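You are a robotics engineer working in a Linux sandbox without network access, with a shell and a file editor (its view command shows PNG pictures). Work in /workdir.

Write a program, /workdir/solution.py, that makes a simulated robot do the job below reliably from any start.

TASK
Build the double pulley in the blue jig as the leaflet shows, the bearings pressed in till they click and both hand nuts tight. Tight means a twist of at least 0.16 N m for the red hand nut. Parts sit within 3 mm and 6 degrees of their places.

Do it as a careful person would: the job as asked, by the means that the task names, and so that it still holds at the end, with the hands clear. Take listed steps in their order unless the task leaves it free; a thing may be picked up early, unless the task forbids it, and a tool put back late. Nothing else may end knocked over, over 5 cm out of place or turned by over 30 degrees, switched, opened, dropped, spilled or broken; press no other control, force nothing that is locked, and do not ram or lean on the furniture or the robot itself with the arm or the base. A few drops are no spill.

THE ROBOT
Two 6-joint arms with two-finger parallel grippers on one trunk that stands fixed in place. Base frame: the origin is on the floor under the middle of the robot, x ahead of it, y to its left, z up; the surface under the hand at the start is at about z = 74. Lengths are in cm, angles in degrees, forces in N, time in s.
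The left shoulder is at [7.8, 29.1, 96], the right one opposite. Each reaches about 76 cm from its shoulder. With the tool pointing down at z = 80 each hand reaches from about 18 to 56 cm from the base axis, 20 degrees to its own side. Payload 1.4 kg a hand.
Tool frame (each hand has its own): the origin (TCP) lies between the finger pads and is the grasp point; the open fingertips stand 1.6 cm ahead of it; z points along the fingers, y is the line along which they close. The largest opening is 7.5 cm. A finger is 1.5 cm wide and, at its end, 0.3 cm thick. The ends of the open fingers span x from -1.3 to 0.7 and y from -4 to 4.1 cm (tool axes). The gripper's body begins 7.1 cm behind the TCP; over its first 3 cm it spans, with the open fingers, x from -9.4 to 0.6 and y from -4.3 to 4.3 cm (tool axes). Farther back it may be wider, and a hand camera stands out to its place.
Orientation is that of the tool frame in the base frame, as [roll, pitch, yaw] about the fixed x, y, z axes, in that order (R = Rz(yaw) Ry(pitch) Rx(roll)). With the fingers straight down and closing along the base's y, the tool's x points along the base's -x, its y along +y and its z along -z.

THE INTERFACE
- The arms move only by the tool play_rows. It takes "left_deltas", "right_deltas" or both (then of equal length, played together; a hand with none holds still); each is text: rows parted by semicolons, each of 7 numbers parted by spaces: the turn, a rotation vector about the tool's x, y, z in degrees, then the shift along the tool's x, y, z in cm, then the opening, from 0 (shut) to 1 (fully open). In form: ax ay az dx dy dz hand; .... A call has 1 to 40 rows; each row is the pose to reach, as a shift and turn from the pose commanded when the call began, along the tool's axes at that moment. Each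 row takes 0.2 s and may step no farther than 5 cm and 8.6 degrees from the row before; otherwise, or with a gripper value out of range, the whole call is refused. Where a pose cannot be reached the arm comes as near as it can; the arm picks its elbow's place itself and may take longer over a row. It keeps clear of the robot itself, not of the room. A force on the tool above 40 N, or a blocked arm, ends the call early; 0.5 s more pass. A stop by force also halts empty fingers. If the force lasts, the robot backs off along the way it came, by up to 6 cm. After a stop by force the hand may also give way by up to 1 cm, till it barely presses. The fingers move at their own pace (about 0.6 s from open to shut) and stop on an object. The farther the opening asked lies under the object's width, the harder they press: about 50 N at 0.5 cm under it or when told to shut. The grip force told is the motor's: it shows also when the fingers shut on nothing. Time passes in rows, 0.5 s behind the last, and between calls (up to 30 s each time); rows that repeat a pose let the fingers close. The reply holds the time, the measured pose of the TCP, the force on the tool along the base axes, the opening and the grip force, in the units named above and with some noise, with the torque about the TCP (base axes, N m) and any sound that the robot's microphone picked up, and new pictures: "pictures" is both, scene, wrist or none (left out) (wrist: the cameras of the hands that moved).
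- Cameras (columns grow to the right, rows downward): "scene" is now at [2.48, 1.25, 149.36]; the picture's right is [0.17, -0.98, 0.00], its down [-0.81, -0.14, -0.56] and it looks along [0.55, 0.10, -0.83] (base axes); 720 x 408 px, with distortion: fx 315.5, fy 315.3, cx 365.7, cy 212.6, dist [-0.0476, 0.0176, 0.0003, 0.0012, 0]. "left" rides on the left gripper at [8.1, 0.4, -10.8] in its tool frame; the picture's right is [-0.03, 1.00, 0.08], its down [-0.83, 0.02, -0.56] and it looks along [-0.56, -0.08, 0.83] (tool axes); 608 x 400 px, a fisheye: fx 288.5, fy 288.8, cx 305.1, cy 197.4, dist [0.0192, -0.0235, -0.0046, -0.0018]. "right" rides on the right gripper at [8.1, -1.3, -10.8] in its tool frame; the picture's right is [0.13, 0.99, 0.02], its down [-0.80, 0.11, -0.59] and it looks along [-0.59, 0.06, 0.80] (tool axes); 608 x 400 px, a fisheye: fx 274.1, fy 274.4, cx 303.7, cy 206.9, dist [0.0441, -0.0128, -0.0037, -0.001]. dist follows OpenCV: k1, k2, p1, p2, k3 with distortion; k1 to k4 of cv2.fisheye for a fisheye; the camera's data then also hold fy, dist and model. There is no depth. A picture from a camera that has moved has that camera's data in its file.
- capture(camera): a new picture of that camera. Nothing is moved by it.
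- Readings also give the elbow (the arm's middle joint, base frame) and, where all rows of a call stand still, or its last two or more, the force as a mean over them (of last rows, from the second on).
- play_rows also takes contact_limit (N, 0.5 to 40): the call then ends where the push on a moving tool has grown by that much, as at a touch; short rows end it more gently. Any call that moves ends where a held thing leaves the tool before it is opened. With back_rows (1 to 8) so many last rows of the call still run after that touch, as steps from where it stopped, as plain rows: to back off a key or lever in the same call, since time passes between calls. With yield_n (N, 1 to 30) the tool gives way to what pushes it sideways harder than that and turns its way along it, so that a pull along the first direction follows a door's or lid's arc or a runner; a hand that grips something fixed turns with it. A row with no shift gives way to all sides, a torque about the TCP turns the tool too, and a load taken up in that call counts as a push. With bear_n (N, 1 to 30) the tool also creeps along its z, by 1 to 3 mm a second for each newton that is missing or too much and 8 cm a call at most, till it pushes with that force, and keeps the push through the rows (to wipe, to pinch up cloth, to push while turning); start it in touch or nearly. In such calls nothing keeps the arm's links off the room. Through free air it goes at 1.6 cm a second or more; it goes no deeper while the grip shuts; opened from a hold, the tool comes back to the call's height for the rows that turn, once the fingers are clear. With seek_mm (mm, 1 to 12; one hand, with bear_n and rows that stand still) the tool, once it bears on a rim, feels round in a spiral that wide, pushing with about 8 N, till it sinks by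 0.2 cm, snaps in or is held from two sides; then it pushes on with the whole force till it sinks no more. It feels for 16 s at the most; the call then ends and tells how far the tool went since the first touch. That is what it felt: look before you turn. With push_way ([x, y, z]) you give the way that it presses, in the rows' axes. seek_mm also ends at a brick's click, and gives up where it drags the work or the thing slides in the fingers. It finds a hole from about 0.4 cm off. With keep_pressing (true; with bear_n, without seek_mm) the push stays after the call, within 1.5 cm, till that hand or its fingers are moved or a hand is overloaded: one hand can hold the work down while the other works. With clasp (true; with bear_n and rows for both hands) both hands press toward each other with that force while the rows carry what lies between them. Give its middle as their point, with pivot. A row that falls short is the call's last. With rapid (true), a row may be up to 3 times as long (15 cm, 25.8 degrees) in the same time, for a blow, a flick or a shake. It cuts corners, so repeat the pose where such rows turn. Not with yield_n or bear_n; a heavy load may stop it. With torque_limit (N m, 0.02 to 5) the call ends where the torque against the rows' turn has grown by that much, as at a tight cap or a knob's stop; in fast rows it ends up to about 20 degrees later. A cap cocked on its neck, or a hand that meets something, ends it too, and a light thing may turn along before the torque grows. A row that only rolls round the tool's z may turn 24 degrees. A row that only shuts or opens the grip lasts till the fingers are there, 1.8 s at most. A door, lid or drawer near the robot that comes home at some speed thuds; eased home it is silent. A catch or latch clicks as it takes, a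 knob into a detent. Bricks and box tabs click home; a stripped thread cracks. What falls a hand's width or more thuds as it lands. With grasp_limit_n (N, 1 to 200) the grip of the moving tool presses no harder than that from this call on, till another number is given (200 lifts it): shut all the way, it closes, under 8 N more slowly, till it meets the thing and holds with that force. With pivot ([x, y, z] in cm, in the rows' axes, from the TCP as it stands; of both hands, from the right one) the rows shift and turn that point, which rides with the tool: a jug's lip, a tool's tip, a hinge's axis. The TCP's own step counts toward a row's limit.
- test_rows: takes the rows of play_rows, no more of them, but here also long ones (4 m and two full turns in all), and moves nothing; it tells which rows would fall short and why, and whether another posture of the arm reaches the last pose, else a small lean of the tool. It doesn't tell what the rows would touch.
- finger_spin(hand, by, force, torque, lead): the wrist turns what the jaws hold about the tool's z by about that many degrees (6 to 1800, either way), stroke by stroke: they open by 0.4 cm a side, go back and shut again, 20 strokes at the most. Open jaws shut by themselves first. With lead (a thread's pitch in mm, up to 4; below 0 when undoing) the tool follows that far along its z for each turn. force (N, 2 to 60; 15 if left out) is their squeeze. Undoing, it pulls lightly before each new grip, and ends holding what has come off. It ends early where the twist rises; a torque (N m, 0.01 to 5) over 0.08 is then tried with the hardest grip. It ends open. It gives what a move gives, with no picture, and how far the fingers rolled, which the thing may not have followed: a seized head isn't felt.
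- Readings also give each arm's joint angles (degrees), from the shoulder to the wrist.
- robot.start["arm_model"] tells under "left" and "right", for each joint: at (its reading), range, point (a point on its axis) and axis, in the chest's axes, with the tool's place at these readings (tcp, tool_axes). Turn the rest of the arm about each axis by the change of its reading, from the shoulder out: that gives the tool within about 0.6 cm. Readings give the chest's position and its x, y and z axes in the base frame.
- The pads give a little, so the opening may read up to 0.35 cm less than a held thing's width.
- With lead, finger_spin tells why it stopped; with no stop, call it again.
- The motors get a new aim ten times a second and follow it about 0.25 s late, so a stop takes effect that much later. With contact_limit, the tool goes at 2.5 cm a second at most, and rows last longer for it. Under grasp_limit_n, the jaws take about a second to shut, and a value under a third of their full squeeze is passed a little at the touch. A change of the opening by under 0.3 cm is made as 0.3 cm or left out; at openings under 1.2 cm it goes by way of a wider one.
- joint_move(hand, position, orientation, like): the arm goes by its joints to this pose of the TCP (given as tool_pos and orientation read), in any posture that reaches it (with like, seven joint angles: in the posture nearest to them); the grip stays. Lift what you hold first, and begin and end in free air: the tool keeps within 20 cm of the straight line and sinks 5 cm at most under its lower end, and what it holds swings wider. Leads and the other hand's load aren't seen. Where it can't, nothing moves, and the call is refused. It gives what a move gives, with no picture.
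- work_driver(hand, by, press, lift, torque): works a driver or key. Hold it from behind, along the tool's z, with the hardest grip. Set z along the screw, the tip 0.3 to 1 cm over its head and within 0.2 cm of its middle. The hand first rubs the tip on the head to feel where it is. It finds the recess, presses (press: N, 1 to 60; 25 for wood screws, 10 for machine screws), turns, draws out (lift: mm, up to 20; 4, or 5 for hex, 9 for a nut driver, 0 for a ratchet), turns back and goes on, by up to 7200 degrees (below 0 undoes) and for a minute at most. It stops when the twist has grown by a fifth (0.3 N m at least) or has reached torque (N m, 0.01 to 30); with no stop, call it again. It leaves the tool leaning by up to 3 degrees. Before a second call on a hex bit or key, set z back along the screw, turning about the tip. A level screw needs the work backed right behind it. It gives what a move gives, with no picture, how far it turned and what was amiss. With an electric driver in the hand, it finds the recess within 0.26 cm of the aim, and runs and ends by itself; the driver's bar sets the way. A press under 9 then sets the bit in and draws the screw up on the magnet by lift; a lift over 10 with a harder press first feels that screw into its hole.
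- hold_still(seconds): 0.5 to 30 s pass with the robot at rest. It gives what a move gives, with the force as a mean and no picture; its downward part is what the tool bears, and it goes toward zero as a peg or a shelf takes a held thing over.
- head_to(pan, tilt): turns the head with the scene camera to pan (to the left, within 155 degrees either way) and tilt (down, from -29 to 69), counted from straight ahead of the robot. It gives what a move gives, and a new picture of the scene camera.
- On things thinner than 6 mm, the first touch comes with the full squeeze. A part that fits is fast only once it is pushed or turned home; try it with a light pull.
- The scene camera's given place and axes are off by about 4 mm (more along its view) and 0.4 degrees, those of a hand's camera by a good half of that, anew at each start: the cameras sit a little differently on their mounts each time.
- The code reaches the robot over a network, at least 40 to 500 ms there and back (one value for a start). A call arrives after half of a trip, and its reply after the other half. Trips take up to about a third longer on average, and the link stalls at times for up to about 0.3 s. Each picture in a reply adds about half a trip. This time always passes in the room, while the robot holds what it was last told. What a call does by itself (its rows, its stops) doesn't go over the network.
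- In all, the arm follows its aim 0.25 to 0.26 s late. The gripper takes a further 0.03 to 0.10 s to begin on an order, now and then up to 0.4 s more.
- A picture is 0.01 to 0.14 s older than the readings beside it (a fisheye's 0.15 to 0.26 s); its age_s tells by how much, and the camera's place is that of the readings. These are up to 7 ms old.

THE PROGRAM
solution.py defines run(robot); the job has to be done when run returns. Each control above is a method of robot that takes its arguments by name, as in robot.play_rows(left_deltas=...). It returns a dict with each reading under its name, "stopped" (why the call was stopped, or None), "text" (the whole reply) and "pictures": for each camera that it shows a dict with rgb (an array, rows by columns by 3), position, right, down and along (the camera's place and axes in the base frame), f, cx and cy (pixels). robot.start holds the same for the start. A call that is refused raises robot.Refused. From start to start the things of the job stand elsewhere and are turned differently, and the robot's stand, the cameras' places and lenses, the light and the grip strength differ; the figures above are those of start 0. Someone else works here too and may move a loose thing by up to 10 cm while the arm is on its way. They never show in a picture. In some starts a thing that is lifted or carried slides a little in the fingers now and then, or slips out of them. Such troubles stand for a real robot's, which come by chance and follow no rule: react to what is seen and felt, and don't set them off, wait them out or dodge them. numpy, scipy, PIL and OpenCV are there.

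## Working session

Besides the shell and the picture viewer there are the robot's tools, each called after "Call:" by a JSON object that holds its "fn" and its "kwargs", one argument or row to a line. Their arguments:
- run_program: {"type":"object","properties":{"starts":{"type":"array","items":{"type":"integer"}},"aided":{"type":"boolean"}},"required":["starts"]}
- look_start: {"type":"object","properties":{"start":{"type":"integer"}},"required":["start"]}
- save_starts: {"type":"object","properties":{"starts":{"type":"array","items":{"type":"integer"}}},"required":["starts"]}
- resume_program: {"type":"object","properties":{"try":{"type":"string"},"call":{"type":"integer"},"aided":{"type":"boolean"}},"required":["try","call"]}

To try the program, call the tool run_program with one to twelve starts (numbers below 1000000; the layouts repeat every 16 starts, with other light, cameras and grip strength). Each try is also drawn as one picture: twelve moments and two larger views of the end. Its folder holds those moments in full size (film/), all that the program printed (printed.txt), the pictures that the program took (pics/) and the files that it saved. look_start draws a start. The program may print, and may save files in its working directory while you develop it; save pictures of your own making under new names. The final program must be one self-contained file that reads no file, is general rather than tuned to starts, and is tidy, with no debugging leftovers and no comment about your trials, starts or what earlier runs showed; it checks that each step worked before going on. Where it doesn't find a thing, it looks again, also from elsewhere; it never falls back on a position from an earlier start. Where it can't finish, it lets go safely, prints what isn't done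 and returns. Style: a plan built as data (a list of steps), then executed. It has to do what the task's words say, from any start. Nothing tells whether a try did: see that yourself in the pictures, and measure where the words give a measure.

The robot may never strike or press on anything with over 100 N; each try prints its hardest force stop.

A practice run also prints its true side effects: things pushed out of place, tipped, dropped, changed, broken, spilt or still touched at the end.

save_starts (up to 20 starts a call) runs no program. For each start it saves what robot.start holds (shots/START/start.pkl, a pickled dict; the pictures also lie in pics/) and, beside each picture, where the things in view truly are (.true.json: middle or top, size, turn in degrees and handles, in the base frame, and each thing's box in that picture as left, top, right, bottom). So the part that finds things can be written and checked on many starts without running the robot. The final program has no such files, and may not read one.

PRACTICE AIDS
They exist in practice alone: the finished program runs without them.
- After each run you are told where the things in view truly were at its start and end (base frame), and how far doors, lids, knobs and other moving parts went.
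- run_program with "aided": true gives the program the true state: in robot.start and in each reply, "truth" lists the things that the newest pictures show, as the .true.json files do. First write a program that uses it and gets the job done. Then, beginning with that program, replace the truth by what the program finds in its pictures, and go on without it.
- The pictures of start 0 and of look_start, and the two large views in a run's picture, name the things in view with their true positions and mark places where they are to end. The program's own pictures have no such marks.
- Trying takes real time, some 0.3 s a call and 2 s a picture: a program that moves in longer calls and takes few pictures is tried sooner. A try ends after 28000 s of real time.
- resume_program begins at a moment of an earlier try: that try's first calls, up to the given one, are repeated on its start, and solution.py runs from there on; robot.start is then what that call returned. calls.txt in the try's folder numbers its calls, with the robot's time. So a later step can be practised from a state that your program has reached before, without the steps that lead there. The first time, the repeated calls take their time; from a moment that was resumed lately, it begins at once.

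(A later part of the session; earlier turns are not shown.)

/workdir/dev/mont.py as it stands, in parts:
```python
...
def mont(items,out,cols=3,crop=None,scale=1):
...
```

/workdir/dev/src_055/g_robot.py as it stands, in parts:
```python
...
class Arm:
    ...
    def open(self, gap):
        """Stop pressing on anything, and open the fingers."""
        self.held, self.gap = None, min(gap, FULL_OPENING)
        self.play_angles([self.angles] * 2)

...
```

Call:
{"fn": "run_program", "kwargs": {
  "starts": [236,237,238,239,240,241,242,243,244,245,246,247]
}}

```text
start 236: the program ran to its end; ended at 1842 s after 729 calls; force stops 0; side effects: none; picture: runs/055_start236/film.png
truly, at the start (base frame, cm): studded side plate middle [32.8, 25.7, 77.0], turned -94.0 degrees; orange cable guard middle [47.6, 13.4, 76.0], turned 122.0 degrees; drilled side plate middle [58.6, -27.5, 75.4], turned 86.0 degrees; brass bush middle [43.9, -32.7, 75.0], turned 140.0 degrees; black pulley wheel middle [53.7, 28.4, 75.1], turned -82.0 degrees; white spacer middle [33.3, 3.0, 74.5], turned -94.0 degrees; brass bush middle [42.9, 3.6, 75.0], turned 142.0 degrees; black pulley wheel middle [64.6, 0.4, 75.1], turned 144.0 degrees; white spacer middle [55.0, -15.3, 74.5], turned 69.0 degrees; ball bearing middle [57.4, 18.0, 74.5], turned -172.0 degrees; red hand nut middle [37.9, -21.9, 75.1], turned -77.0 degrees; ball bearing middle [49.9, -22.2, 74.5], turned -146.0 degrees; red hand nut middle [51.8, 18.2, 75.1], turned -165.0 degrees; plate rest middle [58.3, -27.1, 74.6], turned -105.0 degrees
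truly, at the end (base frame, cm): studded side plate middle [49.2, -3.4, 78.9], turned -89.0 degrees; orange cable guard middle [49.2, -3.5, 78.2], turned 91.0 degrees; drilled side plate middle [49.2, -3.4, 80.4], turned 91.0 degrees; black pulley wheel middle [49.1, 0.9, 78.1], turned -120.0 degrees; black pulley wheel middle [49.2, -7.8, 78.1], turned 121.0 degrees; ball bearing middle [49.1, 0.9, 78.8], turned 156.0 degrees; red hand nut middle [49.3, -7.9, 81.8], turned -79.0 degrees; ball bearing middle [49.2, -7.8, 78.8], turned -113.0 degrees; red hand nut middle [49.0, 1.0, 81.8], turned 138.0 degrees; yellow weight plate middle [33.6, 79.9, 77.7], turned 5.0 degrees; red weight plate middle [33.8, 82.1, 79.6], turned 2.0 degrees; blue weight plate middle [33.7, 86.5, 78.5], turned 2.0 degrees; slotted plate holder middle [33.6, 88.7, 75.3], turned -88.0 degrees
To lay the studded plate in the jig: the left arm was stopped: stopped in row 8 (left hand): the held thing left the tool; the commanded pose is now the measured one.
To put the first wheel on: the wheel does not show between the fingers.
To put the first wheel on: the left arm was stopped: stopped in row 7 (left hand): the held thing left the tool; the commanded pose is now the measured one.
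The pulley is built.

start 237: the program ran to its end; ended at 1758 s after 858 calls; force stops 0; side effects: none; picture: runs/055_start237/film.png
truly, at the start (base frame, cm): studded side plate middle [61.2, 44.2, 76.4], turned 137.0 degrees; orange cable guard middle [49.7, 25.5, 75.3], turned 74.0 degrees; drilled side plate middle [64.1, -8.1, 74.5], turned 35.0 degrees; brass bush middle [41.2, 36.3, 74.3], turned -64.0 degrees; black pulley wheel middle [68.6, 25.6, 74.3], turned -165.0 degrees; white spacer middle [44.9, 4.3, 73.7], turned -12.0 degrees; brass bush middle [36.5, 26.2, 74.3], turned 148.0 degrees; black pulley wheel middle [66.5, 10.2, 74.3], turned -104.0 degrees; white spacer middle [49.2, 33.3, 73.7], turned -104.0 degrees; ball bearing middle [46.7, -26.1, 73.7], turned -76.0 degrees; red hand nut middle [41.6, 46.5, 74.4], turned -18.0 degrees; ball bearing middle [33.6, 4.4, 73.7], turned -39.0 degrees; red hand nut middle [44.8, -5.6, 74.4], turned -135.0 degrees; plate rest middle [64.3, -8.7, 73.8], turned -122.0 degrees
truly, at the end (base frame, cm): studded side plate middle [55.1, 11.7, 78.4], turned 92.0 degrees; orange cable guard middle [55.0, 11.7, 77.6], turned 92.0 degrees; drilled side plate middle [55.0, 11.6, 79.9], turned -88.0 degrees; black pulley wheel middle [55.3, 7.1, 77.5], turned 126.0 degrees; black pulley wheel middle [54.9, 16.2, 77.5], turned -143.0 degrees; red hand nut middle [55.2, 6.9, 81.4], turned -106.0 degrees; red hand nut middle [54.9, 16.1, 81.4], turned -92.0 degrees
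The pulley is built.

start 238: the program ran to its end; ended at 1780 s after 655 calls; force stops 0; side effects: none; picture: runs/055_start238/film.png
truly, at the start (base frame, cm): studded side plate middle [48.6, 33.7, 77.6], turned 165.0 degrees; orange cable guard middle [34.5, 22.7, 76.5], turned -18.0 degrees; drilled side plate middle [60.0, -13.3, 75.8], turned 78.0 degrees; brass bush middle [50.9, 16.9, 75.5], turned -48.0 degrees; black pulley wheel middle [56.8, -1.7, 75.5], turned -95.0 degrees; white spacer middle [53.0, 3.8, 74.9], turned 148.0 degrees; brass bush middle [43.6, -42.8, 75.5], turned 158.0 degrees; black pulley wheel middle [51.8, -22.4, 75.5], turned -93.0 degrees; white spacer middle [49.5, -9.9, 74.9], turned -9.0 degrees; ball bearing middle [39.6, 30.6, 74.9], turned -93.0 degrees; red hand nut middle [35.8, -6.2, 75.6], turned 78.0 degrees; ball bearing middle [53.1, -31.9, 74.9], turned 5.0 degrees; red hand nut middle [27.9, 28.3, 75.6], turned -94.0 degrees
truly, at the end (base frame, cm): studded side plate middle [46.5, 2.5, 79.5], turned 102.0 degrees; orange cable guard middle [46.5, 2.5, 78.8], turned -79.0 degrees; drilled side plate middle [46.5, 2.4, 81.0], turned 101.0 degrees; black pulley wheel middle [47.4, -1.9, 78.6], turned -59.0 degrees; black pulley wheel middle [45.6, 6.9, 78.6], turned -25.0 degrees; red hand nut middle [45.5, 6.8, 82.4], turned -136.0 degrees; red hand nut middle [47.4, -1.7, 82.4], turned 80.0 degrees; slotted plate holder middle [14.7, 90.3, 75.7], turned -78.0 degrees
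The pulley is built.

start 239: the program ran to its end; ended at 1747 s after 708 calls; force stops 0; side effects: none; picture: runs/055_start239/film.png
truly, at the start (base frame, cm): studded side plate middle [49.1, 34.9, 76.6], turned 102.0 degrees; orange cable guard middle [52.0, -11.4, 75.5], turned 174.0 degrees; drilled side plate middle [63.2, -16.5, 75.0], turned 132.0 degrees; brass bush middle [37.0, 5.4, 74.6], turned 106.0 degrees; black pulley wheel middle [36.2, 39.8, 74.6], turned -69.0 degrees; white spacer middle [43.2, 4.9, 74.1], turned -174.0 degrees; brass bush middle [58.1, -4.6, 74.6], turned -1.0 degrees; black pulley wheel middle [44.2, -22.6, 74.6], turned -109.0 degrees; white spacer middle [53.9, 22.5, 74.1], turned 79.0 degrees; ball bearing middle [39.8, 10.9, 74.1], turned -81.0 degrees; red hand nut middle [28.0, 23.8, 74.7], turned -133.0 degrees; ball bearing middle [34.5, 23.4, 74.1], turned -42.0 degrees; red hand nut middle [38.3, -3.1, 74.7], turned 136.0 degrees; leaflet middle [72.3, 21.3, 87.1], turned -82.0 degrees
truly, at the end (base frame, cm): studded side plate middle [48.1, 12.5, 78.5], turned 95.0 degrees; orange cable guard middle [48.1, 12.5, 77.8], turned -85.0 degrees; drilled side plate middle [48.1, 12.5, 79.9], turned -85.0 degrees; black pulley wheel middle [47.8, 16.7, 77.6], turned -150.0 degrees; black pulley wheel middle [48.4, 8.2, 77.6], turned -68.0 degrees; red hand nut middle [48.6, 8.2, 81.3], turned -12.0 degrees; red hand nut middle [47.7, 16.6, 81.3], turned -84.0 degrees; yellow weight plate middle [27.4, 92.3, 77.3], turned 6.0 degrees
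To put the second bearing on: the bearing is not where it was.
The pulley is built.

start 240: the program ran to its end; ended at 1748 s after 735 calls; force stops 0; side effects: none; picture: runs/055_start240/film.png
truly, at the start (base frame, cm): studded side plate middle [39.7, 19.4, 77.1], turned 121.0 degrees; orange cable guard middle [48.9, 30.5, 76.0], turned 45.0 degrees; drilled side plate middle [48.9, -11.9, 75.3], turned 107.0 degrees; brass bush middle [32.6, 12.8, 75.0], turned 42.0 degrees; black pulley wheel middle [58.0, 45.3, 75.0], turned -142.0 degrees; white spacer middle [39.5, 31.9, 74.5], turned -131.0 degrees; brass bush middle [34.1, -6.1, 75.0], turned 139.0 degrees; black pulley wheel middle [46.4, -29.7, 75.0], turned 59.0 degrees; white spacer middle [37.8, 37.4, 74.5], turned -98.0 degrees; ball bearing middle [60.1, 14.0, 74.5], turned 78.0 degrees; red hand nut middle [29.6, 36.0, 75.1], turned -111.0 degrees; ball bearing middle [35.6, -15.3, 74.5], turned 2.0 degrees; red hand nut middle [62.7, -7.7, 75.1], turned 166.0 degrees; plate rest middle [48.3, -11.8, 74.5], turned -70.0 degrees
truly, at the end (base frame, cm): studded side plate middle [51.8, 11.5, 79.1], turned 93.0 degrees; orange cable guard middle [51.8, 11.5, 78.4], turned 94.0 degrees; drilled side plate middle [51.8, 11.5, 80.6], turned 93.0 degrees; black pulley wheel middle [51.6, 16.0, 78.2], turned 155.0 degrees; black pulley wheel middle [52.1, 6.9, 78.2], turned 113.0 degrees; red hand nut middle [51.5, 16.0, 82.1], turned -177.0 degrees; red hand nut middle [52.0, 7.1, 82.1], turned 111.0 degrees
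The pulley is built.

start 241: the program ran to its end; ended at 1935 s after 793 calls; force stops 0; side effects: none; picture: runs/055_start241/film.png
truly, at the start (base frame, cm): studded side plate middle [68.4, 36.3, 76.5], turned -79.0 degrees; orange cable guard middle [61.0, 4.1, 75.4], turned -94.0 degrees; drilled side plate middle [63.6, -17.7, 74.9], turned 129.0 degrees; brass bush middle [40.8, -10.3, 74.4], turned -8.0 degrees; black pulley wheel middle [37.1, -22.2, 74.5], turned -22.0 degrees; white spacer middle [35.7, -1.6, 73.9], turned 32.0 degrees; brass bush middle [52.2, -15.7, 74.4], turned 50.0 degrees; black pulley wheel middle [51.8, 39.2, 74.5], turned 120.0 degrees; white spacer middle [64.6, -30.4, 73.9], turned 3.0 degrees; ball bearing middle [38.2, 14.8, 73.9], turned -141.0 degrees; red hand nut middle [41.5, 11.4, 74.6], turned -169.0 degrees; ball bearing middle [32.1, 10.3, 73.9], turned -139.0 degrees; red hand nut middle [27.9, 33.8, 74.6], turned -88.0 degrees
truly, at the end (base frame, cm): studded side plate middle [52.6, 3.8, 78.4], turned -83.0 degrees; orange cable guard middle [52.7, 3.7, 77.7], turned -83.0 degrees; drilled side plate middle [52.7, 3.8, 79.9], turned 97.0 degrees; black pulley wheel middle [53.2, -0.7, 77.5], turned 19.0 degrees; black pulley wheel middle [52.1, 8.2, 77.5], turned 68.0 degrees; red hand nut middle [52.0, 8.3, 81.4], turned 112.0 degrees; ball bearing middle [53.2, -0.7, 78.3], turned -163.0 degrees; red hand nut middle [53.2, -0.5, 81.4], turned 111.0 degrees; yellow weight plate middle [28.9, 82.7, 77.1], turned 8.0 degrees; red weight plate middle [28.2, 87.0, 79.0], turned 8.0 degrees; blue weight plate middle [27.6, 91.4, 77.9], turned 8.0 degrees
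The pulley is built.

start 242: the program ran to its end; ended at 1991 s after 790 calls; force stops 0; side effects: none; picture: runs/055_start242/film.png
truly, at the start (base frame, cm): studded side plate middle [44.0, 27.6, 76.7], turned 93.0 degrees; orange cable guard middle [39.5, 16.6, 75.6], turned -167.0 degrees; drilled side plate middle [58.3, -20.5, 74.9], turned -59.0 degrees; brass bush middle [42.1, -29.9, 74.6], turned -147.0 degrees; black pulley wheel middle [38.6, 3.4, 74.6], turned -119.0 degrees; white spacer middle [33.3, -4.6, 74.0], turned -68.0 degrees; brass bush middle [33.7, -25.7, 74.6], turned 105.0 degrees; black pulley wheel middle [35.3, -39.1, 74.6], turned 70.0 degrees; white spacer middle [32.3, -0.3, 74.0], turned 154.0 degrees; ball bearing middle [60.7, 18.9, 74.0], turned -12.0 degrees; red hand nut middle [31.4, 17.8, 74.7], turned -14.0 degrees; ball bearing middle [58.1, -3.9, 74.0], turned 62.0 degrees; red hand nut middle [41.1, -8.9, 74.7], turned -11.0 degrees; plate rest middle [58.4, -20.2, 74.1], turned -76.0 degrees
truly, at the end (base frame, cm): studded side plate middle [51.4, -0.3, 78.7], turned 86.0 degrees; orange cable guard middle [51.4, -0.2, 77.9], turned -95.0 degrees; drilled side plate middle [51.5, -0.3, 80.2], turned 86.0 degrees; black pulley wheel middle [51.8, 4.2, 77.8], turned -137.0 degrees; black pulley wheel middle [51.0, -4.8, 77.8], turned 150.0 degrees; red hand nut middle [51.2, -4.8, 81.7], turned -4.0 degrees; red hand nut middle [51.7, 4.4, 81.7], turned 82.0 degrees; yellow weight plate middle [44.2, 81.9, 77.2], turned -4.0 degrees; red weight plate middle [44.5, 86.3, 79.1], turned -4.0 degrees
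To bring out the parts that lie behind the jig: the bearing is not where it was.
The pulley is built.

start 243: the program ran to its end; ended at 1831 s after 880 calls; force stops 0; side effects: none; picture: runs/055_start243/film.png
truly, at the start (base frame, cm): studded side plate middle [65.0, -10.1, 77.8], turned -63.0 degrees; orange cable guard middle [36.4, 13.8, 76.7], turned -152.0 degrees; drilled side plate middle [64.2, -33.1, 76.0], turned 95.0 degrees; brass bush middle [50.3, 13.5, 75.7], turned 149.0 degrees; black pulley wheel middle [53.3, -27.6, 75.7], turned 138.0 degrees; white spacer middle [38.5, 0.4, 75.1], turned -28.0 degrees; brass bush middle [47.0, 8.6, 75.7], turned 109.0 degrees; black pulley wheel middle [49.2, -36.7, 75.7], turned 53.0 degrees; white spacer middle [35.8, -20.0, 75.1], turned -123.0 degrees; ball bearing middle [33.7, 23.0, 75.1], turned -160.0 degrees; red hand nut middle [46.5, 22.5, 75.8], turned -73.0 degrees; ball bearing middle [44.4, -8.5, 75.1], turned 109.0 degrees; red hand nut middle [39.4, -24.6, 75.8], turned 55.0 degrees; yellow weight plate middle [39.4, 72.8, 78.3], turned 1.0 degrees; red weight plate middle [39.3, 77.2, 80.2], turned 1.0 degrees; blue weight plate middle [39.3, 81.6, 79.1], turned 1.0 degrees
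truly, at the end (base frame, cm): studded side plate middle [52.7, -8.5, 79.8], turned -90.0 degrees; orange cable guard middle [52.7, -8.5, 79.0], turned 90.0 degrees; drilled side plate middle [52.7, -8.5, 81.3], turned -90.0 degrees; black pulley wheel middle [52.7, -4.0, 78.9], turned -163.0 degrees; black pulley wheel middle [52.7, -13.0, 78.9], turned 91.0 degrees; ball bearing middle [52.7, -13.0, 79.7], turned 161.0 degrees; red hand nut middle [52.8, -13.2, 82.8], turned -35.0 degrees; ball bearing middle [52.7, -4.0, 79.7], turned 102.0 degrees; red hand nut middle [52.7, -3.9, 82.8], turned 108.0 degrees; yellow weight plate middle [39.4, 72.8, 78.3], turned 1.0 degrees; red weight plate middle [39.3, 77.2, 80.2], turned 1.0 degrees; blue weight plate middle [39.3, 81.6, 79.1], turned 1.0 degrees; slotted plate holder middle [39.3, 83.8, 75.9], turned -89.0 degrees
To put the second wheel on: the right arm was stopped: stopped in row 8 (right hand): the held thing left the tool; the commanded pose is now the measured one.
To put the first hand nut on: the right arm was stopped: stopped in row 5 (right hand): the held thing left the tool; the commanded pose is now the measured one.
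The pulley is built.

start 244: the program ran to its end; ended at 1701 s after 704 calls; force stops 0; side effects: none; picture: runs/055_start244/film.png
truly, at the start (base frame, cm): studded side plate middle [57.5, -10.4, 77.8], turned -157.0 degrees; orange cable guard middle [28.6, -48.7, 76.6], turned -94.0 degrees; drilled side plate middle [44.6, -58.3, 76.1], turned 61.0 degrees; brass bush middle [41.5, -26.6, 75.6], turned 88.0 degrees; black pulley wheel middle [70.6, -26.1, 75.7], turned -55.0 degrees; white spacer middle [42.9, -19.9, 75.1], turned -172.0 degrees; brass bush middle [61.2, -49.7, 75.6], turned 160.0 degrees; black pulley wheel middle [35.8, -45.3, 75.7], turned 123.0 degrees; white spacer middle [47.4, -64.3, 75.1], turned 46.0 degrees; ball bearing middle [49.3, 2.1, 75.1], turned -145.0 degrees; red hand nut middle [30.9, -38.1, 75.8], turned -118.0 degrees; ball bearing middle [41.8, -37.3, 75.1], turned -121.0 degrees; red hand nut middle [62.3, -36.2, 75.8], turned -101.0 degrees; plate rest middle [44.2, -58.4, 75.2], turned -99.0 degrees
truly, at the end (base frame, cm): studded side plate middle [50.6, -38.1, 79.7], turned -122.0 degrees; orange cable guard middle [50.5, -38.1, 79.0], turned -123.0 degrees; drilled side plate middle [50.6, -38.0, 81.3], turned -122.0 degrees; brass bush middle [52.9, -34.2, 78.0], turned 71.0 degrees; black pulley wheel middle [48.2, -41.9, 78.8], turned -40.0 degrees; white spacer middle [53.0, -34.2, 80.6], turned 168.0 degrees; black pulley wheel middle [53.0, -34.2, 78.8], turned 180.0 degrees; ball bearing middle [48.2, -41.9, 79.6], turned 151.0 degrees; red hand nut middle [48.1, -42.0, 82.7], turned -139.0 degrees; ball bearing middle [53.0, -34.2, 79.6], turned -91.0 degrees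; red hand nut middle [52.9, -34.2, 82.7], turned 149.0 degrees; plate rest middle [44.0, -58.3, 75.2], turned -99.0 degrees
The pulley is built.

start 245: the program ran to its end; ended at 2104 s after 819 calls; force stops 0; side effects: none; picture: runs/055_start245/film.png
truly, at the start (base frame, cm): studded side plate middle [59.7, 4.7, 78.0], turned -132.0 degrees; orange cable guard middle [61.9, -22.1, 76.9], turned 30.0 degrees; drilled side plate middle [50.6, -37.9, 76.3], turned 116.0 degrees; brass bush middle [39.0, -15.8, 76.0], turned 114.0 degrees; black pulley wheel middle [43.6, 20.1, 76.0], turned 150.0 degrees; white spacer middle [30.8, -50.0, 75.5], turned -123.0 degrees; brass bush middle [36.2, -0.8, 76.0], turned 19.0 degrees; black pulley wheel middle [31.3, -33.7, 76.0], turned -33.0 degrees; white spacer middle [28.2, -27.8, 75.5], turned 120.0 degrees; ball bearing middle [62.1, -6.2, 75.5], turned 67.0 degrees; red hand nut middle [30.0, -11.6, 76.1], turned 144.0 degrees; ball bearing middle [41.3, -34.9, 75.5], turned 87.0 degrees; red hand nut middle [47.6, -58.6, 76.1], turned 95.0 degrees; plate rest middle [50.9, -38.4, 75.6], turned -75.0 degrees
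truly, at the end (base frame, cm): studded side plate middle [51.3, -17.0, 79.9], turned -101.0 degrees; orange cable guard middle [51.3, -16.9, 79.2], turned 78.0 degrees; drilled side plate middle [51.3, -17.0, 81.3], turned -101.0 degrees; black pulley wheel middle [50.5, -21.2, 79.0], turned 141.0 degrees; white spacer middle [52.1, -12.7, 80.7], turned -39.0 degrees; brass bush middle [50.5, -21.2, 78.2], turned -14.0 degrees; black pulley wheel middle [52.1, -12.7, 79.0], turned -29.0 degrees; white spacer middle [50.5, -21.2, 80.7], turned 72.0 degrees; ball bearing middle [50.5, -21.2, 79.8], turned 59.0 degrees; red hand nut middle [50.6, -21.2, 82.7], turned -1.0 degrees; ball bearing middle [52.1, -12.7, 79.8], turned 115.0 degrees; red hand nut middle [52.2, -12.9, 82.7], turned -70.0 degrees; yellow weight plate middle [54.2, 65.4, 78.7], turned -11.0 degrees; plate rest middle [50.8, -38.4, 75.6], turned -75.0 degrees; red weight plate middle [55.0, 69.7, 80.5], turned -11.0 degrees; blue weight plate middle [55.8, 74.1, 79.5], turned -11.0 degrees
To put the first wheel on: the right arm was stopped: stopped in row 6 (right hand): the held thing left the tool; the commanded pose is now the measured one.
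To put the first hand nut on: the hand nut does not lie on its seat.
The pulley is built.

start 246: the program ran to its end; ended at 1876 s after 850 calls; force stops 0; side effects: none; picture: runs/055_start246/film.png
truly, at the start (base frame, cm): studded side plate middle [54.4, 37.3, 76.4], turned -11.0 degrees; orange cable guard middle [33.5, 27.4, 75.3], turned -29.0 degrees; drilled side plate middle [51.9, -21.8, 74.6], turned -65.0 degrees; brass bush middle [46.6, 24.7, 74.3], turned -55.0 degrees; black pulley wheel middle [37.9, 35.9, 74.3], turned -4.0 degrees; white spacer middle [45.1, 19.1, 73.7], turned 48.0 degrees; brass bush middle [31.6, 13.5, 74.3], turned 45.0 degrees; black pulley wheel middle [39.2, -21.2, 74.3], turned 107.0 degrees; white spacer middle [36.7, -9.8, 73.7], turned -110.0 degrees; ball bearing middle [53.0, 8.3, 73.7], turned -149.0 degrees; red hand nut middle [32.4, -31.2, 74.4], turned -173.0 degrees; ball bearing middle [30.9, 8.6, 73.7], turned -105.0 degrees; red hand nut middle [33.0, 0.2, 74.4], turned 67.0 degrees; plate rest middle [52.2, -22.2, 73.8], turned -92.0 degrees
truly, at the end (base frame, cm): studded side plate middle [45.6, 4.6, 78.3], turned -90.0 degrees; orange cable guard middle [45.6, 4.6, 77.6], turned -90.0 degrees; drilled side plate middle [45.6, 4.6, 79.9], turned -90.0 degrees; black pulley wheel middle [45.6, 9.1, 77.4], turned -82.0 degrees; black pulley wheel middle [45.6, 0.2, 77.4], turned 151.0 degrees; red hand nut middle [45.8, 0.2, 81.3], turned 21.0 degrees; red hand nut middle [45.5, 8.9, 81.3], turned -107.0 degrees; yellow weight plate middle [31.6, 85.9, 76.9], turned 1.0 degrees; red weight plate middle [31.5, 90.3, 78.8], turned 1.0 degrees; blue weight plate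 middle [31.5, 94.7, 77.7], turned 1.0 degrees
To put the second bearing on: the fingers do not get round the bearing.
To put the second bearing on: the fingers do not get round the bearing.
To put the second bearing on: the fingers shut to 0.0 cm, which does not suit the bearing.
To put the second bearing on: the bearing does not show between the fingers.
The pulley is built.

start 247: the program ran to its end; ended at 1807 s after 743 calls; force stops 0; side effects: none; picture: runs/055_start247/film.png
truly, at the start (base frame, cm): studded side plate middle [62.7, 10.7, 76.5], turned -59.0 degrees; orange cable guard middle [67.4, 22.1, 75.4], turned 66.0 degrees; drilled side plate middle [56.0, -21.6, 74.6], turned 129.0 degrees; brass bush middle [55.9, 25.9, 74.4], turned 56.0 degrees; black pulley wheel middle [43.3, 30.3, 74.4], turned -55.0 degrees; white spacer middle [51.3, 18.6, 73.8], turned -113.0 degrees; brass bush middle [57.3, -30.6, 74.4], turned 0.0 degrees; black pulley wheel middle [33.5, -8.5, 74.4], turned 180.0 degrees; white spacer middle [45.8, -1.4, 73.8], turned 109.0 degrees; ball bearing middle [38.5, -1.7, 73.8], turned 83.0 degrees; red hand nut middle [43.2, 8.5, 74.5], turned 124.0 degrees; ball bearing middle [63.6, 31.6, 73.8], turned 133.0 degrees; red hand nut middle [33.1, 11.1, 74.5], turned 51.0 degrees
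truly, at the end (base frame, cm): studded side plate middle [52.9, 3.3, 78.4], turned -84.0 degrees; orange cable guard middle [52.8, 3.3, 77.7], turned 95.0 degrees; drilled side plate middle [52.9, 3.4, 79.9], turned -84.0 degrees; black pulley wheel middle [52.4, 7.8, 77.5], turned -111.0 degrees; black pulley wheel middle [53.3, -1.1, 77.5], turned -161.0 degrees; ball bearing middle [52.4, 7.8, 78.3], turned 96.0 degrees; red hand nut middle [52.3, 7.7, 81.4], turned -145.0 degrees; ball bearing middle [53.3, -1.1, 78.3], turned 81.0 degrees; red hand nut middle [53.3, -1.1, 81.4], turned 146.0 degrees; yellow weight plate middle [30.7, 82.8, 77.0], turned 7.0 degrees; red weight plate middle [30.2, 87.1, 78.9], turned 7.0 degrees
The pulley is built.
```

```bash
cd /workdir && ls runs/055_start246 && head -c 1500 runs/055_start246/calls.txt; echo; tail -n 30 runs/055_start246/calls.txt | cut -c1-250; for r in runs/055_*; do echo $r $(grep -ci click $r/calls.txt) $(grep -ci "torque" $r/calls.txt); done; cat dev/nut.py
```

```text
calls.txt
film
film.png
pics
printed.txt
solution.py
1 2.6 s play_rows
2 6.6 s play_rows
3 9.8 s play_rows
4 11.1 s head_to
5 11.2 s capture
6 22.1 s play_rows
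7 22.2 s capture
8 28.9 s play_rows
9 29.0 s capture
10 35.0 s play_rows
11 40.8 s play_rows
12 40.9 s capture
13 46.9 s play_rows
14 47.0 s capture
15 56.3 s play_rows
16 61.1 s play_rows
17 61.2 s capture
18 63.9 s play_rows
19 64.0 s capture
20 67.8 s play_rows
21 67.9 s capture
22 69.4 s play_rows
23 69.5 s capture
24 72.3 s play_rows
25 72.5 s capture
26 76.0 s play_rows
27 80.2 s play_rows
28 80.3 s capture
29 85.6 s play_rows
30 85.7 s capture
31 89.3 s play_rows
32 89.4 s capture
33 97.2 s play_rows
34 97.5 s capture
35 99.7 s play_rows
36 99.9 s capture
37 101.5 s play_rows
38 104.3 s play_rows
39 104.4 s capture
40 110.4 s play_rows
41 110.5 s capture
42 113.8 s play_rows
43 113.9 s capture
44 116.9 s play_rows
45 117.0 s capture
46 119.0 s play_rows
47 119.3 s capture
48 121.0 s play_rows
49 121.1 s capture
50 124.0 s play_rows
51 124.1 s capture
52 127.8 s play_rows
53 131.6 s play_rows
54 131.7 s capture
55 136.6 s play_rows
56 136.7 s capture
57 140.6 s play_rows
58 140.7 s capture
59 143.1 s play_rows
60 143.3 s capture
61 144.7 s play_rows
62 147.6 s play_rows
63 147.8 s capture
64 153.2 s play_rows
65 153.3 s capture
66 156.9 s play_rows
67 157.1 s capture
68 159.7 s play_rows
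69 159.8 s capture
70 161.8 s play_rows
71 161.9 s capture
72 164.0 s play_rows
73 164.1 s capture
74 166.2 s play_rows
75 166.3 s capture
76 168.3 s play_rows
77 168.4 s capture
7
821 1826.1 s play_rows
822 1826.4 s capture
823 1828.6 s play_rows
824 1830.3 s play_rows
825 1837.3 s play_rows
826 1838.5 s play_rows
827 1842.1 s play_rows
828 1842.2 s capture
829 1844.5 s play_rows
830 1846.1 s play_rows
831 1847.3 s play_rows
832 1848.1 s play_rows
833 1848.9 s play_rows
834 1849.7 s play_rows
835 1850.5 s play_rows
836 1851.3 s play_rows
837 1852.5 s play_rows
838 1854.8 s play_rows
839 1855.6 s joint_move
840 1855.7 s capture
841 1858.6 s play_rows
842 1858.7 s capture
843 1862.1 s play_rows
844 1863.3 s play_rows
845 1864.2 s play_rows
846 1865.0 s play_rows
847 1866.0 s play_rows
848 1868.2 s play_rows
849 1868.3 s capture
850 1876.2 s play_rows
runs/055_start236 0 0
runs/055_start237 0 0
runs/055_start238 0 0
runs/055_start239 0 0
runs/055_start240 0 0
runs/055_start241 0 0
runs/055_start242 0 0
runs/055_start243 0 0
runs/055_start244 0 0
runs/055_start245 0 0
runs/055_start246 0 0
runs/055_start247 0 0
import sys,re,glob
for d in sorted(glob.glob('/workdir/runs/'+sys.argv[1])):
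    on=False; out=[]
    for l in open(d+'/trace.txt'):
        if ' STEP ' in l:
            on='tight' in l
            if on: out.append('\n  |'+l.split()[0])
        elif on:
            m=re.match(r'\d+\s+(\w+).*base\[(\S+) (\S+) (\S+)\] y(\S+) t(\S+)',l)
            if m: out.append(f"{float(m.group(4))*100-500:.0f}"+(f"t{float(m.group(6)):.0f}" if float(m.group(6))>3 else '')+('?' if ' NO ' in l else ''))
            elif 'SETBACK' in l: out.append('SB')
            elif 'TIGHT' in l: out.append('T'+l.split('M')[-1].strip())
            elif 'STOP' in l: out.append('S')
            elif 'sweep' in l: sw=l.split('sweep')[1].split(); out=out[:-1] if out and out[-1].startswith('<') else out; out.append(f"<{sw[0]} {sw[2][1]} {sw[3]}{sw[4][:-1]}>")
    if out: print(d.split('/')[-1],*out)
```

View /workdir/runs/055_start246/film.png

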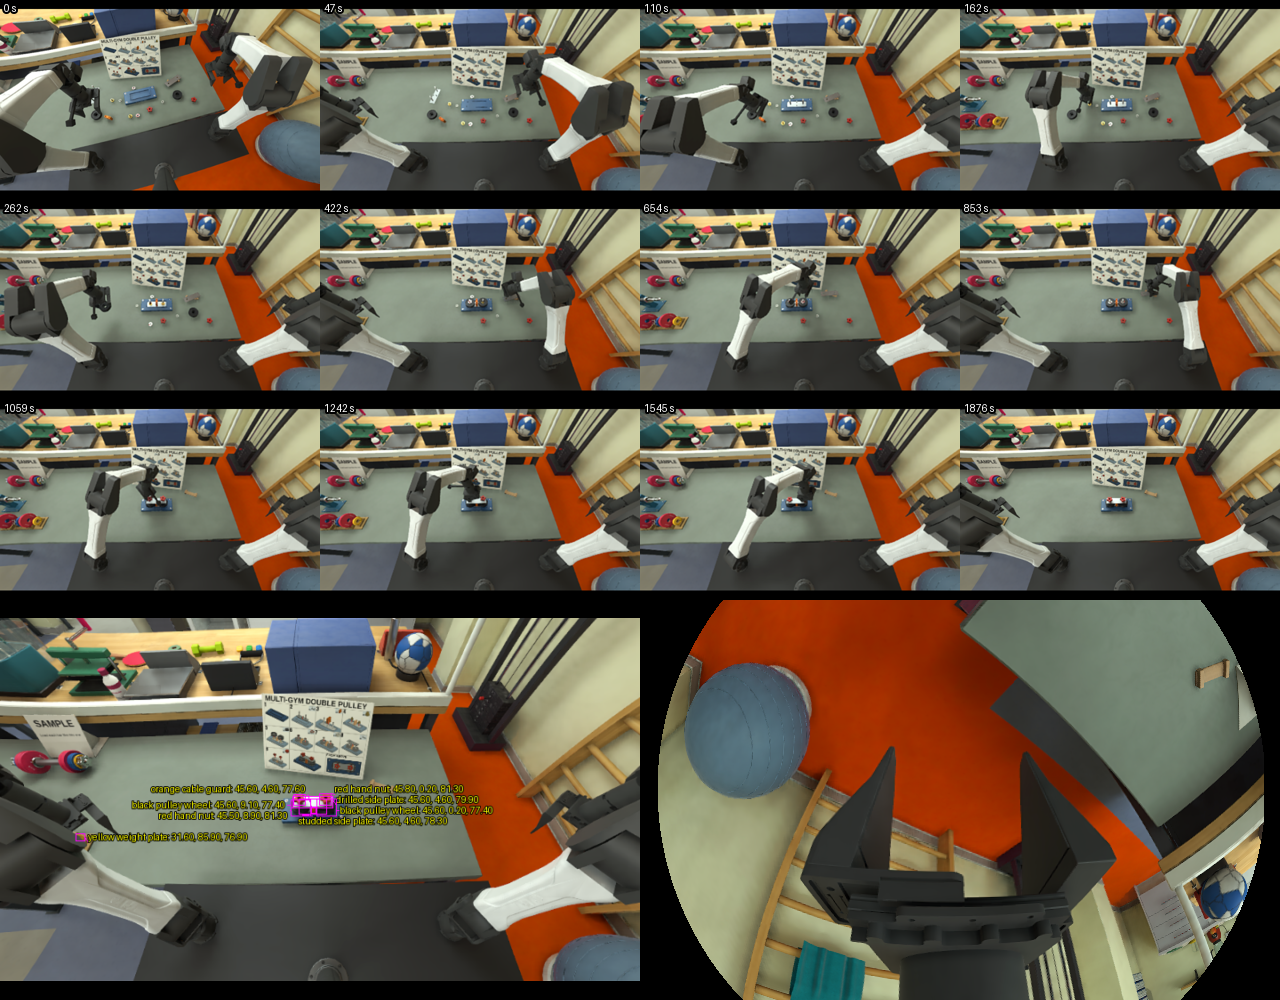

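```bash
cd /workdir && ls runs/055_start246/pics | wc -l && ls runs/055_start246/pics | grep png | sed -n '1,400p' | tr '\n' ' ' | cut -c1-2500; cat src/m_plan.py; cat dev/mont.py
```

```text
526
000_left.png 000_right.png 000_scene.png 005_scene.png 006_scene.png 009_left.png 012_left.png 017_right.png 020_right.png 024_left.png 027_left.png 029_left.png 032_left.png 034_left.png 038_left.png 041_left.png 043_left.png 046_left.png 048_left.png 052_left.png 055_left.png 057_left.png 060_left.png 062_left.png 064_left.png 067_left.png 071_left.png 073_left.png 076_left.png 078_left.png 081_left.png 084_left.png 086_left.png 088_left.png 091_left.png 093_left.png 095_left.png 097_left.png 099_left.png 102_left.png 105_left.png 108_left.png 110_left.png 112_left.png 115_left.png 118_left.png 120_left.png 123_left.png 125_left.png 127_left.png 129_left.png 133_left.png 135_left.png 137_left.png 140_left.png 142_left.png 145_left.png 148_left.png 150_left.png 152_left.png 154_left.png 156_left.png 160_left.png 162_left.png 164_left.png 167_left.png 169_left.png 171_left.png 174_left.png 178_right.png 180_right.png 182_right.png 184_right.png 187_right.png 189_right.png 191_right.png 194_right.png 196_right.png 199_right.png 201_right.png 203_right.png 205_right.png 208_right.png 212_left.png 214_left.png 216_left.png 218_left.png 220_left.png 223_left.png 226_left.png 228_left.png 230_left.png 232_left.png 236_left.png 239_right.png 241_right.png 244_right.png 246_right.png 248_right.png 250_right.png 252_right.png 254_right.png 256_right.png 258_right.png 262_right.png 264_right.png 266_right.png 268_right.png 270_right.png 272_right.png 274_right.png 276_right.png 278_right.png 281_right.png 284_right.png 286_right.png 288_right.png 290_right.png 292_right.png 294_right.png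 296_right.png 299_right.png 301_right.png 303_right.png 308_right.png 310_right.png 314_right.png 318_left.png 322_left.png 327_left.png 331_left.png 336_left.png 340_left.png 344_left.png 346_left.png 348_left.png 350_left.png 352_left.png 355_left.png 357_left.png 359_left.png 361_left.png 365_left.png 367_left.png 369_left.png 371_left.png 376_left.png 378_left.png 380_left.png 389_left.png 392_left.png 394_left.png 396_left.png 398_left.png 407_left.png 409_left.png 411_left.png 413_left.png 419_left.png 421_left.png 423_left.png 425_left.png 427_left.png 435_left.png 437_left.png 439_left.png 441_left.png 443_left.png 445_left.png 448_left.png 451_left.png 453_left.png 455_left.png 457_left.png 460_left.png 462_left.png 464_left.png 466_left.png 468_left.png 470_left.png 472_left.png 476_left.png 478_left.png 480_left.png 482_left.png 485_left.png 488_right.png 490_right.png 4
# --------------------------------------------------------------------------------------
# The plan, in the leaflet's order.
# --------------------------------------------------------------------------------------

TRIES = 7


@dataclass
class Step:
    text: str
    action: object
    arguments: tuple = ()


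def build_plan():
    def on_both_studs(text, action, *arguments):
        return [Step(text.format(name), action, (*arguments, stud)) for name, stud in (("first", 1), ("second", -1))]

    return [
        Step("find the jig and the parts", Fitter.survey),
        Step("bring out the parts that lie behind the jig", Fitter.gather),
        Step("lay the studded plate in the jig", Fitter.fit, (PLATE, 0)),
        Step("stand the guard on its pins", Fitter.fit, (GUARD, 0)),
        *on_both_studs("put the {} bush on", Fitter.fit, BUSH),
        *on_both_studs("put the {} wheel on", Fitter.fit, WHEEL),
        *on_both_studs("put the {} bearing on", Fitter.fit, BEARING),
        *on_both_studs("press the {} bearing in till it clicks", Fitter.press),
        *on_both_studs("put the {} spacer on", Fitter.fit, SPACER),
        Step("lay the drilled plate on", Fitter.fit, (COVER, 0)),
        *on_both_studs("put the {} hand nut on", Fitter.fit, NUT),
        *on_both_studs("tighten the {} hand nut", Fitter.tighten),
        Step("make sure that the first hand nut is still tight", Fitter.tighten, (1,)),
        Step("take the hands away", Fitter.withdraw),
    ]


def carry_out(fitter, step):
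    """Try a step until it works, beginning each try with empty hands. Returns whether it did."""
    fitter.tried = []
    for _ in range(TRIES):
        try:
            fitter.let_go()
            fitter.workplace.failed = list(fitter.tried)
            step.action(fitter, *step.arguments)
            return True
        except Setback as setback:
            print(f"To {step.text}: {setback}.")
    return False


def run(robot):
    fitter, plan = Fitter(robot), build_plan()
    for index, step in enumerate(plan):
        if not carry_out(fitter, step):
            carry_out(fitter, plan[-1])
            print("Not done:", "; ".join(left.text for left in plan[index:-1] or plan[-1:]) + ".")
            return
    print("The pulley is built.")
import pickle,sys,numpy as np,cv2
from PIL import Image
def mont(items,out,cols=3,crop=None,scale=1):
    ims=[]
    for name,im in items:
        if im.shape[1]==608: im=im[::-1,::-1]
        if crop: im=im[crop[1]:crop[3],crop[0]:crop[2]]
        im=cv2.resize(np.ascontiguousarray(im),None,fx=scale,fy=scale,interpolation=cv2.INTER_CUBIC)
        cv2.putText(im,name,(3,14),0,0.5,(255,255,0),1); ims.append(im)
    H=max(i.shape[0] for i in ims);W=max(i.shape[1] for i in ims)
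    ims=[np.pad(i,((0,H-i.shape[0]),(0,W-i.shape[1]),(0,0))) for i in ims]
    while len(ims)%cols: ims.append(ims[0]*0)
    Image.fromarray(np.vstack([np.hstack(ims[i:i+cols]) for i in range(0,len(ims),cols)])).save(out)
```

```bash
cd /workdir && sed -n 1,311p src/l_skills.py
```

```text
# --------------------------------------------------------------------------------------
# Handling the parts.
# --------------------------------------------------------------------------------------


@dataclass
class Seat:
    """Where a part belongs. Heights are those of its foot over the studded plate's."""
    height: float
    mouth: float  # the height at which it has to find a pin or a rim on its way down
    lean: float  # how far it may seem to lean when it lies right
    play: float = 0.6  # how far aside it can be once it is past a mouth
    short: float = 0.0  # how much higher it may stay till it is pressed or screwed down


SEATS = {
    PLATE: Seat(0.0, 0.52, lean=1.4, play=0.3),
    GUARD: Seat(PLATE_TOP, 2.05, lean=5),
    BUSH: Seat(PLATE_TOP, STUD_TOP, lean=10),
    WHEEL: Seat(1.2, STUD_TOP, lean=5),
    BEARING: Seat(2.65, STUD_TOP, lean=14, short=0.65),
    SPACER: Seat(3.65, STUD_TOP, lean=14),
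    COVER: Seat(4.65, STUD_TOP, lean=3),
    NUT: Seat(5.9, STUD_TOP, lean=8, short=0.28),
}
BUSH_TOP, NUT_HOME, THREAD = 2.55, 5.05, 0.15
SNUG, TIGHT = 0.12, 0.4  # twists in N m; the second is the 0.16 asked for and an allowance for the joints' friction
ON_BEARING = Grip(BEARING.height, 0.0, 1.4)
# How far a held thing, and a bearing in the mouth of its wheel, may stir from one look to the next.
IN_FINGERS = np.r_[0.02, 0.01, 0.02, np.radians([0.4, 1.0, 0.4])]
IN_WHEEL = spread(0.005, 0.04, 0.5, 0)


class Fitter:
    def __init__(self, robot):
        self.body = Body(robot)
        self.belief, self.workplace = self.body.belief, Workplace(self.body)
        self.fitted, self.clicked, self.snug, self.tried = {}, set(), set(), []

    # Looking.

    def watch(self, arm, thing, stir=spread(0.04, 0.0, 0.0, 0.6)):
        view = View(self.body, arm.side)
        view.follow(thing, stir)
        return view

    def watch_load(self, arm):
        """Make sure that the held thing is still there, and see how it sits in the fingers."""
        if not self.holds(arm):
            raise Setback(f"the {arm.held.kind.name} slipped out of the fingers")
        View(self.body, arm.side).follow(arm.held, IN_FINGERS, arm.place @ pose(PINCH))

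    @staticmethod
    def holds(arm):
        return arm.held is not None and arm.opening > arm.held_width - 0.45

    def survey(self):
        self.workplace.survey()

    # Taking and leaving.

    def take(self, carry):
        thing, arm, name = carry.thing, self.body.use(carry.side), carry.thing.kind.name
        planned = self.belief.place(thing) @ carry.hold
        self.tried.append(planned)
        arm.travel(planned, carry.grip.gap)
        self.workplace.review(self.watch(arm, thing))
        if thing.missing or np.abs(difference(self.belief.place(thing) @ carry.hold, planned) / spread(1.5, 1.5, 15, 15)).max() > 1:
            raise Setback(f"the {name} is not where it was")
        self.close_in(arm, thing, carry.hold)
        self.grasp(arm, thing, carry.grip)
        arm.glide(arm.within_reach(shifted(arm.place, 3 * Z)), stride=0.7)
        self.watch_load(arm)
        return arm

    def close_in(self, arm, thing, hold):
        """Bring the open fingers down around a thing, checking the way by eye."""
        place = self.belief.relative(thing, None).place
        tips = apply(place @ hold, FINGERTIPS)[:, 2].min()
        hold = inverse(place) @ shifted(place @ hold, max(0.1 - tips, 0) * Z)
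        held_up = np.clip(0.25 - tips, 0, 0.15)  # the table may stop the fingertips so much short
        height = clearance = apply(place, thing.kind.rims * self.belief.scale)[:, 2].max() - tips + 0.9
        for attempt in range(9):
            arm.glide(shifted(self.belief.place(thing) @ hold, height * Z), stride=1.0 if height else 0.5)
            if self.watch(arm, thing).misses(thing) and height:
                thing.missing = True
                raise Setback(f"the {thing.kind.name} does not show between the fingers")
            error = difference(arm.place, self.belief.place(thing) @ hold)[:3]
            error[2] -= np.clip(error[2], 0, held_up)
            if not height and np.abs(error).max() < 0.14 + 0.007 * attempt ** 2:
                return
            blocked = np.abs(error[:2]).max() > 0.35 + 0.05 * attempt if height else error[2] > 0.6
            height = clearance if blocked else 0.0
        raise Setback(f"the fingers do not get round the {thing.kind.name}")

    def grasp(self, arm, thing, grip):
        arm.shut()
        if abs(arm.opening - grip.width * self.belief.scale) > grip.leeway:
            width = arm.opening
            arm.open(grip.gap)
            raise Setback(f"the fingers shut to {width:.1f} cm, which does not suit the {thing.kind.name}")
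        load, pinch = self.belief.relative(thing, arm.side), pose(apply(arm.place, PINCH))
        across = self.belief.place(thing)[:3, np.abs(load.place[1, :3]).argmax()]
        skew = wrapped(heading(arm.place[:3, 1]) - heading(across), 180) * any(grip.skews)
        self.belief.put(thing, arm.side, Estimate(inverse(arm.place) @ spin(pinch[:3, 3], skew) @ arm.place) @ load)
        arm.held, arm.grip, arm.held_width, self.workplace.handled = thing, grip, arm.opening, thing
        self.belief.unsettle(thing, spread(0.12, 0.02, 0.7, 3.0), pinch)
        View(self.body, arm.side).follow(thing, spread(0.03, 0.01, 0.3, 1.2), pinch)

    def release(self, arm):
        thing = arm.held
        self.belief.hand_over(thing, None)
        arm.open(arm.grip.gap)
        return thing

    def set_down(self, arm, place):
        arm.travel(place @ inverse(arm.load))
        for height, stride in ((1.2, 1.0), (-0.1, 0.25)):
            self.watch_load(arm)
            arm.glide(shifted(place @ inverse(arm.load), height * Z), stride)
        self.release(arm)
        arm.rise()

    def move_over(self, carry):
        """Stand a thing at another place on the table."""
        arm, thing = self.take(carry), carry.thing
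        _, place = Planner(self.workplace).leave(arm, carry.goal, lift=2.5)
        self.set_down(arm, place)
        self.belief.lay(thing, pose(self.belief.place(thing)[:3, 3] * [1, 1, 0], place[:3, :3]))
        if not self.watch(arm, thing).shows(thing):
            raise Setback(f"the {thing.kind.name} does not stand where it was put")
        self.workplace.handled = None

    def stand_up_strays(self):
        """Bring whatever has fallen back upright on the table. From upside down, that takes two turns."""
        for _ in range(5):
            self.workplace.account()
            strays = self.workplace.strays()
            if not strays:
                return
            carry, self.workplace.handled = Planner(self.workplace).righting(strays[0]), strays[0]
            if carry.cost > UNFIT:
                raise Setback(f"no hand can get at the fallen {carry.thing.kind.name}")
            self.take(carry)
            self.let_go()
        raise Setback("a fallen part does not stand up")

    def gather(self):
        """Move the parts that the pulley would later bar the hand from."""
        self.stand_up_strays()
        for thing in self.workplace.loose():
            if thing.missing or thing.kind is PLATE:
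                continue
            now, later = Planner(self.workplace), Planner(self.workplace, finished=True)
            place = self.belief.place(thing)
            if later.carry(thing, place, place).cost > now.carry(thing, place, place).cost + 12:
                carry = now.relay(thing, self.seat(thing.kind, 0), later)
                if carry.cost < UNFIT:
                    self.move_over(carry)

    # Fitting.

    @property
    def base(self):
        return self.fitted.get((PLATE, 0), self.workplace.jig)

    def seat_estimate(self, kind, stud, height=None):
        height = (SEATS[kind].height if height is None else height) + (FLOOR if self.base.kind is JIG else 0)
        return self.belief.frame(self.base) @ self.belief.scaled(pose([stud * STUD, 0, height]))

    def seat(self, kind, stud, height=None):
        return self.seat_estimate(kind, stud, height).place

    def landing(self, kind, stud):
        return self.seat(kind, stud, SEATS[kind].height + SEATS[kind].short)

    def fetch(self, kind, stud):
        """Get a part of a kind into a hand that can bring it to its seat, if need be by way of the table."""
        for _ in range(4):
            self.stand_up_strays()
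            things = self.workplace.supply(kind)
            if self.workplace.strays():
                continue
            planner, seat = Planner(self.workplace), self.landing(kind, stud)
            direct = min((planner.carry(thing, self.belief.place(thing), seat) for thing in things), key=lambda c: c.cost)
            relay = planner.relay(direct.thing, seat, planner)
            if min(direct.cost, relay.cost) > UNFIT:
                direct.thing.missing = True
                raise Setback(f"no hand can get at the {kind.name}")
            if direct.cost <= relay.cost:
                return self.take(direct)
            self.move_over(relay)
        raise Setback(f"the {kind.name} does not come within reach")

    def fit(self, kind, stud):
        """Put a part of a kind on its seat: on one of the studs (1 or -1) or midway between them (0)."""
        if self.fell_into_place(kind, stud):
            return
        arm, seat = self.fetch(kind, stud), SEATS[kind]
        cost, landing = Planner(self.workplace).leave(arm, self.landing(kind, stud), lift=7)
        if cost > UNFIT:
            raise Setback(f"the {kind.name} sits badly in the fingers")
        turned = inverse(self.landing(kind, stud)) @ landing

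        def goal(height):
            return self.seat(kind, stud, height) @ turned

        self.tried.append(landing @ inverse(arm.load))
        arm.travel(landing @ inverse(arm.load))
        self.watch_load(arm)
        if not self.enter(arm, goal, seat.mouth, attempts=5):
            raise Setback(f"the {kind.name} does not go on")
        if kind is WHEEL:
            self.enter(arm, goal, BUSH_TOP, attempts=1)
        self.slide_down(arm, goal, seat.height + seat.short)
        if kind is NUT:
            arm.orbit(arm.place, goal(seat.height)[:3, 3], -30 * eased(10), push=1.5)
        if not self.confirm(arm, self.release(arm), stud, seat.short):
            raise Setback(f"the {kind.name} does not lie on its seat")

    def fell_into_place(self, kind, stud):
        """Whether a part that was lost over its seat has come to lie on it."""
        landing, seat = self.landing(kind, stud), SEATS[kind]
        self.workplace.account(landing)
        for thing in self.workplace.at_hand(kind):
            off = inverse(landing) @ self.belief.place(thing)
            askew = 0 if stud else abs(wrapped(heading(off[:3, 0]), 180))
            if np.abs(off[:3, 3]).max() < 0.5 + seat.short / 2 and tilt(off) < seat.lean + 2 and askew < 8:
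                return self.confirm(self.body.in_use, thing, stud, seat.short)
        return False

    def offset(self, thing, goal):
        return difference(self.belief.place(thing), goal)

    def enter(self, arm, goal, mouth, attempts):
        """Lower the held thing past a height at which it has to find a pin or a rim. Returns whether it got past."""
        thing, seat, drift = arm.held, SEATS[arm.held.kind], np.zeros(3)
        depth, sure_depth = min(mouth - seat.height, 1.0), min(mouth - seat.height - seat.short, 1.0)

        def lower():
            arm.glide(shifted(goal(mouth - depth), -drift) @ inverse(arm.load), stride=0.15)

        def passed():
            self.watch_base(arm)
            offset = self.offset(thing, goal(mouth))
            return offset[2] < -sure_depth / 2 and np.abs(offset[:2]).max() < seat.play

        for attempt in range(attempts):
            for _ in range(3):
                arm.glide(goal(mouth + 0.65) @ inverse(arm.load))
                self.watch_base(arm)
                if np.abs(self.offset(thing, goal(mouth))[:2]).max() < 0.25:
                    break
            lower()
            if passed():
                return True
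            miss = self.offset(thing, goal(mouth))[:3]
            drift += miss * [1, 1, 0] / (attempt + 2)
            if abs(miss[2]) < depth / 2 and thing.kind is not PLATE:
                resting = self.seat_estimate(thing.kind, 0, mouth - 0.04).inverse() @ self.belief.frame(thing)
                self.belief.settle(resting, spread(np.inf, 0.08, np.inf, np.inf))
            level = mouth + self.offset(thing, goal(mouth))[2] - 0.15 * depth
            arm.rub(goal(level) @ inverse(arm.load), push=1.0 + depth, radius=0.35 + 0.07 * attempt,
                    twist=min(12 / thing.kind.reach, 5) if thing.kind.period == 180 else 0)
            if passed():
                return True
            if self.offset(thing, goal(level))[2] < 0:
                lower()
                if passed():
                    return True
        return False

    def stir_base(self):
        """Allow for the play that the studded plate has in the jig."""
        if self.base.kind is PLATE:
            self.belief.unsettle(self.base, spread(0.05, 0, 0, 0.35))

    def watch_base(self, arm):
        self.stir_base()
        self.watch_load(arm)

    def slide_down(self, arm, goal, height):
        """Lower the held thing along its pin. If it binds because the fingers hold it askew, it will sink once they open."""
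        arm.glide(goal(height) @ inverse(arm.load), stride=0.3)
        for push in (2.0, 4.0):
            self.watch_base(arm)
            short = self.offset(arm.held, goal(height))[2]
            if short < 0.35:
                return
            arm.rub(goal(height + short - 0.35) @ inverse(arm.load), push, radius=0.15, twist=0, turns=2)

    def confirm(self, arm, thing, stud, short=0.0):
        """Rise and see whether a thing lies on its seat, or at most so far short of it. If so, it counts as fitted."""
        kind, belief = thing.kind, self.belief
        turned = Estimate(pose(axes=turn(Z, heading(belief.relative(thing, self.base).place[:3, 0]))))
        belief.put(thing, thing.carrier, belief.frame(thing.carrier).inverse() @ self.seat_estimate(kind, stud) @ turned)
        belief.unsettle(thing, spread(0.1, 0.2 + short / 3, 1.5 + 5 * short, 1.5))
        arm.rise()
        self.stir_base()
        shown = self.watch(arm, thing, spread(0.03, 0.05, 0.4, 0.5)).shows(thing)
        seated = (self.seat_estimate(kind, stud) @ turned).inverse() @ belief.frame(thing)
        if not shown or (np.abs(seated.place[:3, 3]) > 0.27 + short * Z).any() or tilt(seated.place) > SEATS[kind].lean:
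            return False
        across, upward = 0.2 if kind is PLATE else 0.05, 0.1 if kind is NUT else 0.04
        belief.settle(seated, spread(across, upward + short, 0.4 + 20 * short, np.inf))
        belief.hand_over(thing, self.base)
        self.fitted[kind, stud], self.workplace.handled = thing, None
        return True

    # Pressing the bearings in.
```

```bash
cd /workdir/dev && cat > fm.py <<'E'
import sys,glob,numpy as np
from PIL import Image
from mont import mont
run,a,b=sys.argv[1],int(sys.argv[2]),int(sys.argv[3]); step=int(sys.argv[4]) if len(sys.argv)>4 else 1
fs=[f for f in sorted(glob.glob(f'/workdir/runs/{run}/pics/*.png')) if a<=int(f.split('/')[-1][:3])<=b][::step]
mont([(f.split('/')[-1],np.array(Image.open(f).convert('RGB'))) for f in fs],'v0.png',cols=5,crop=(150,60,450,320))
E
python3 fm.py 055_start246 239 322
```

```text
(no output)
```

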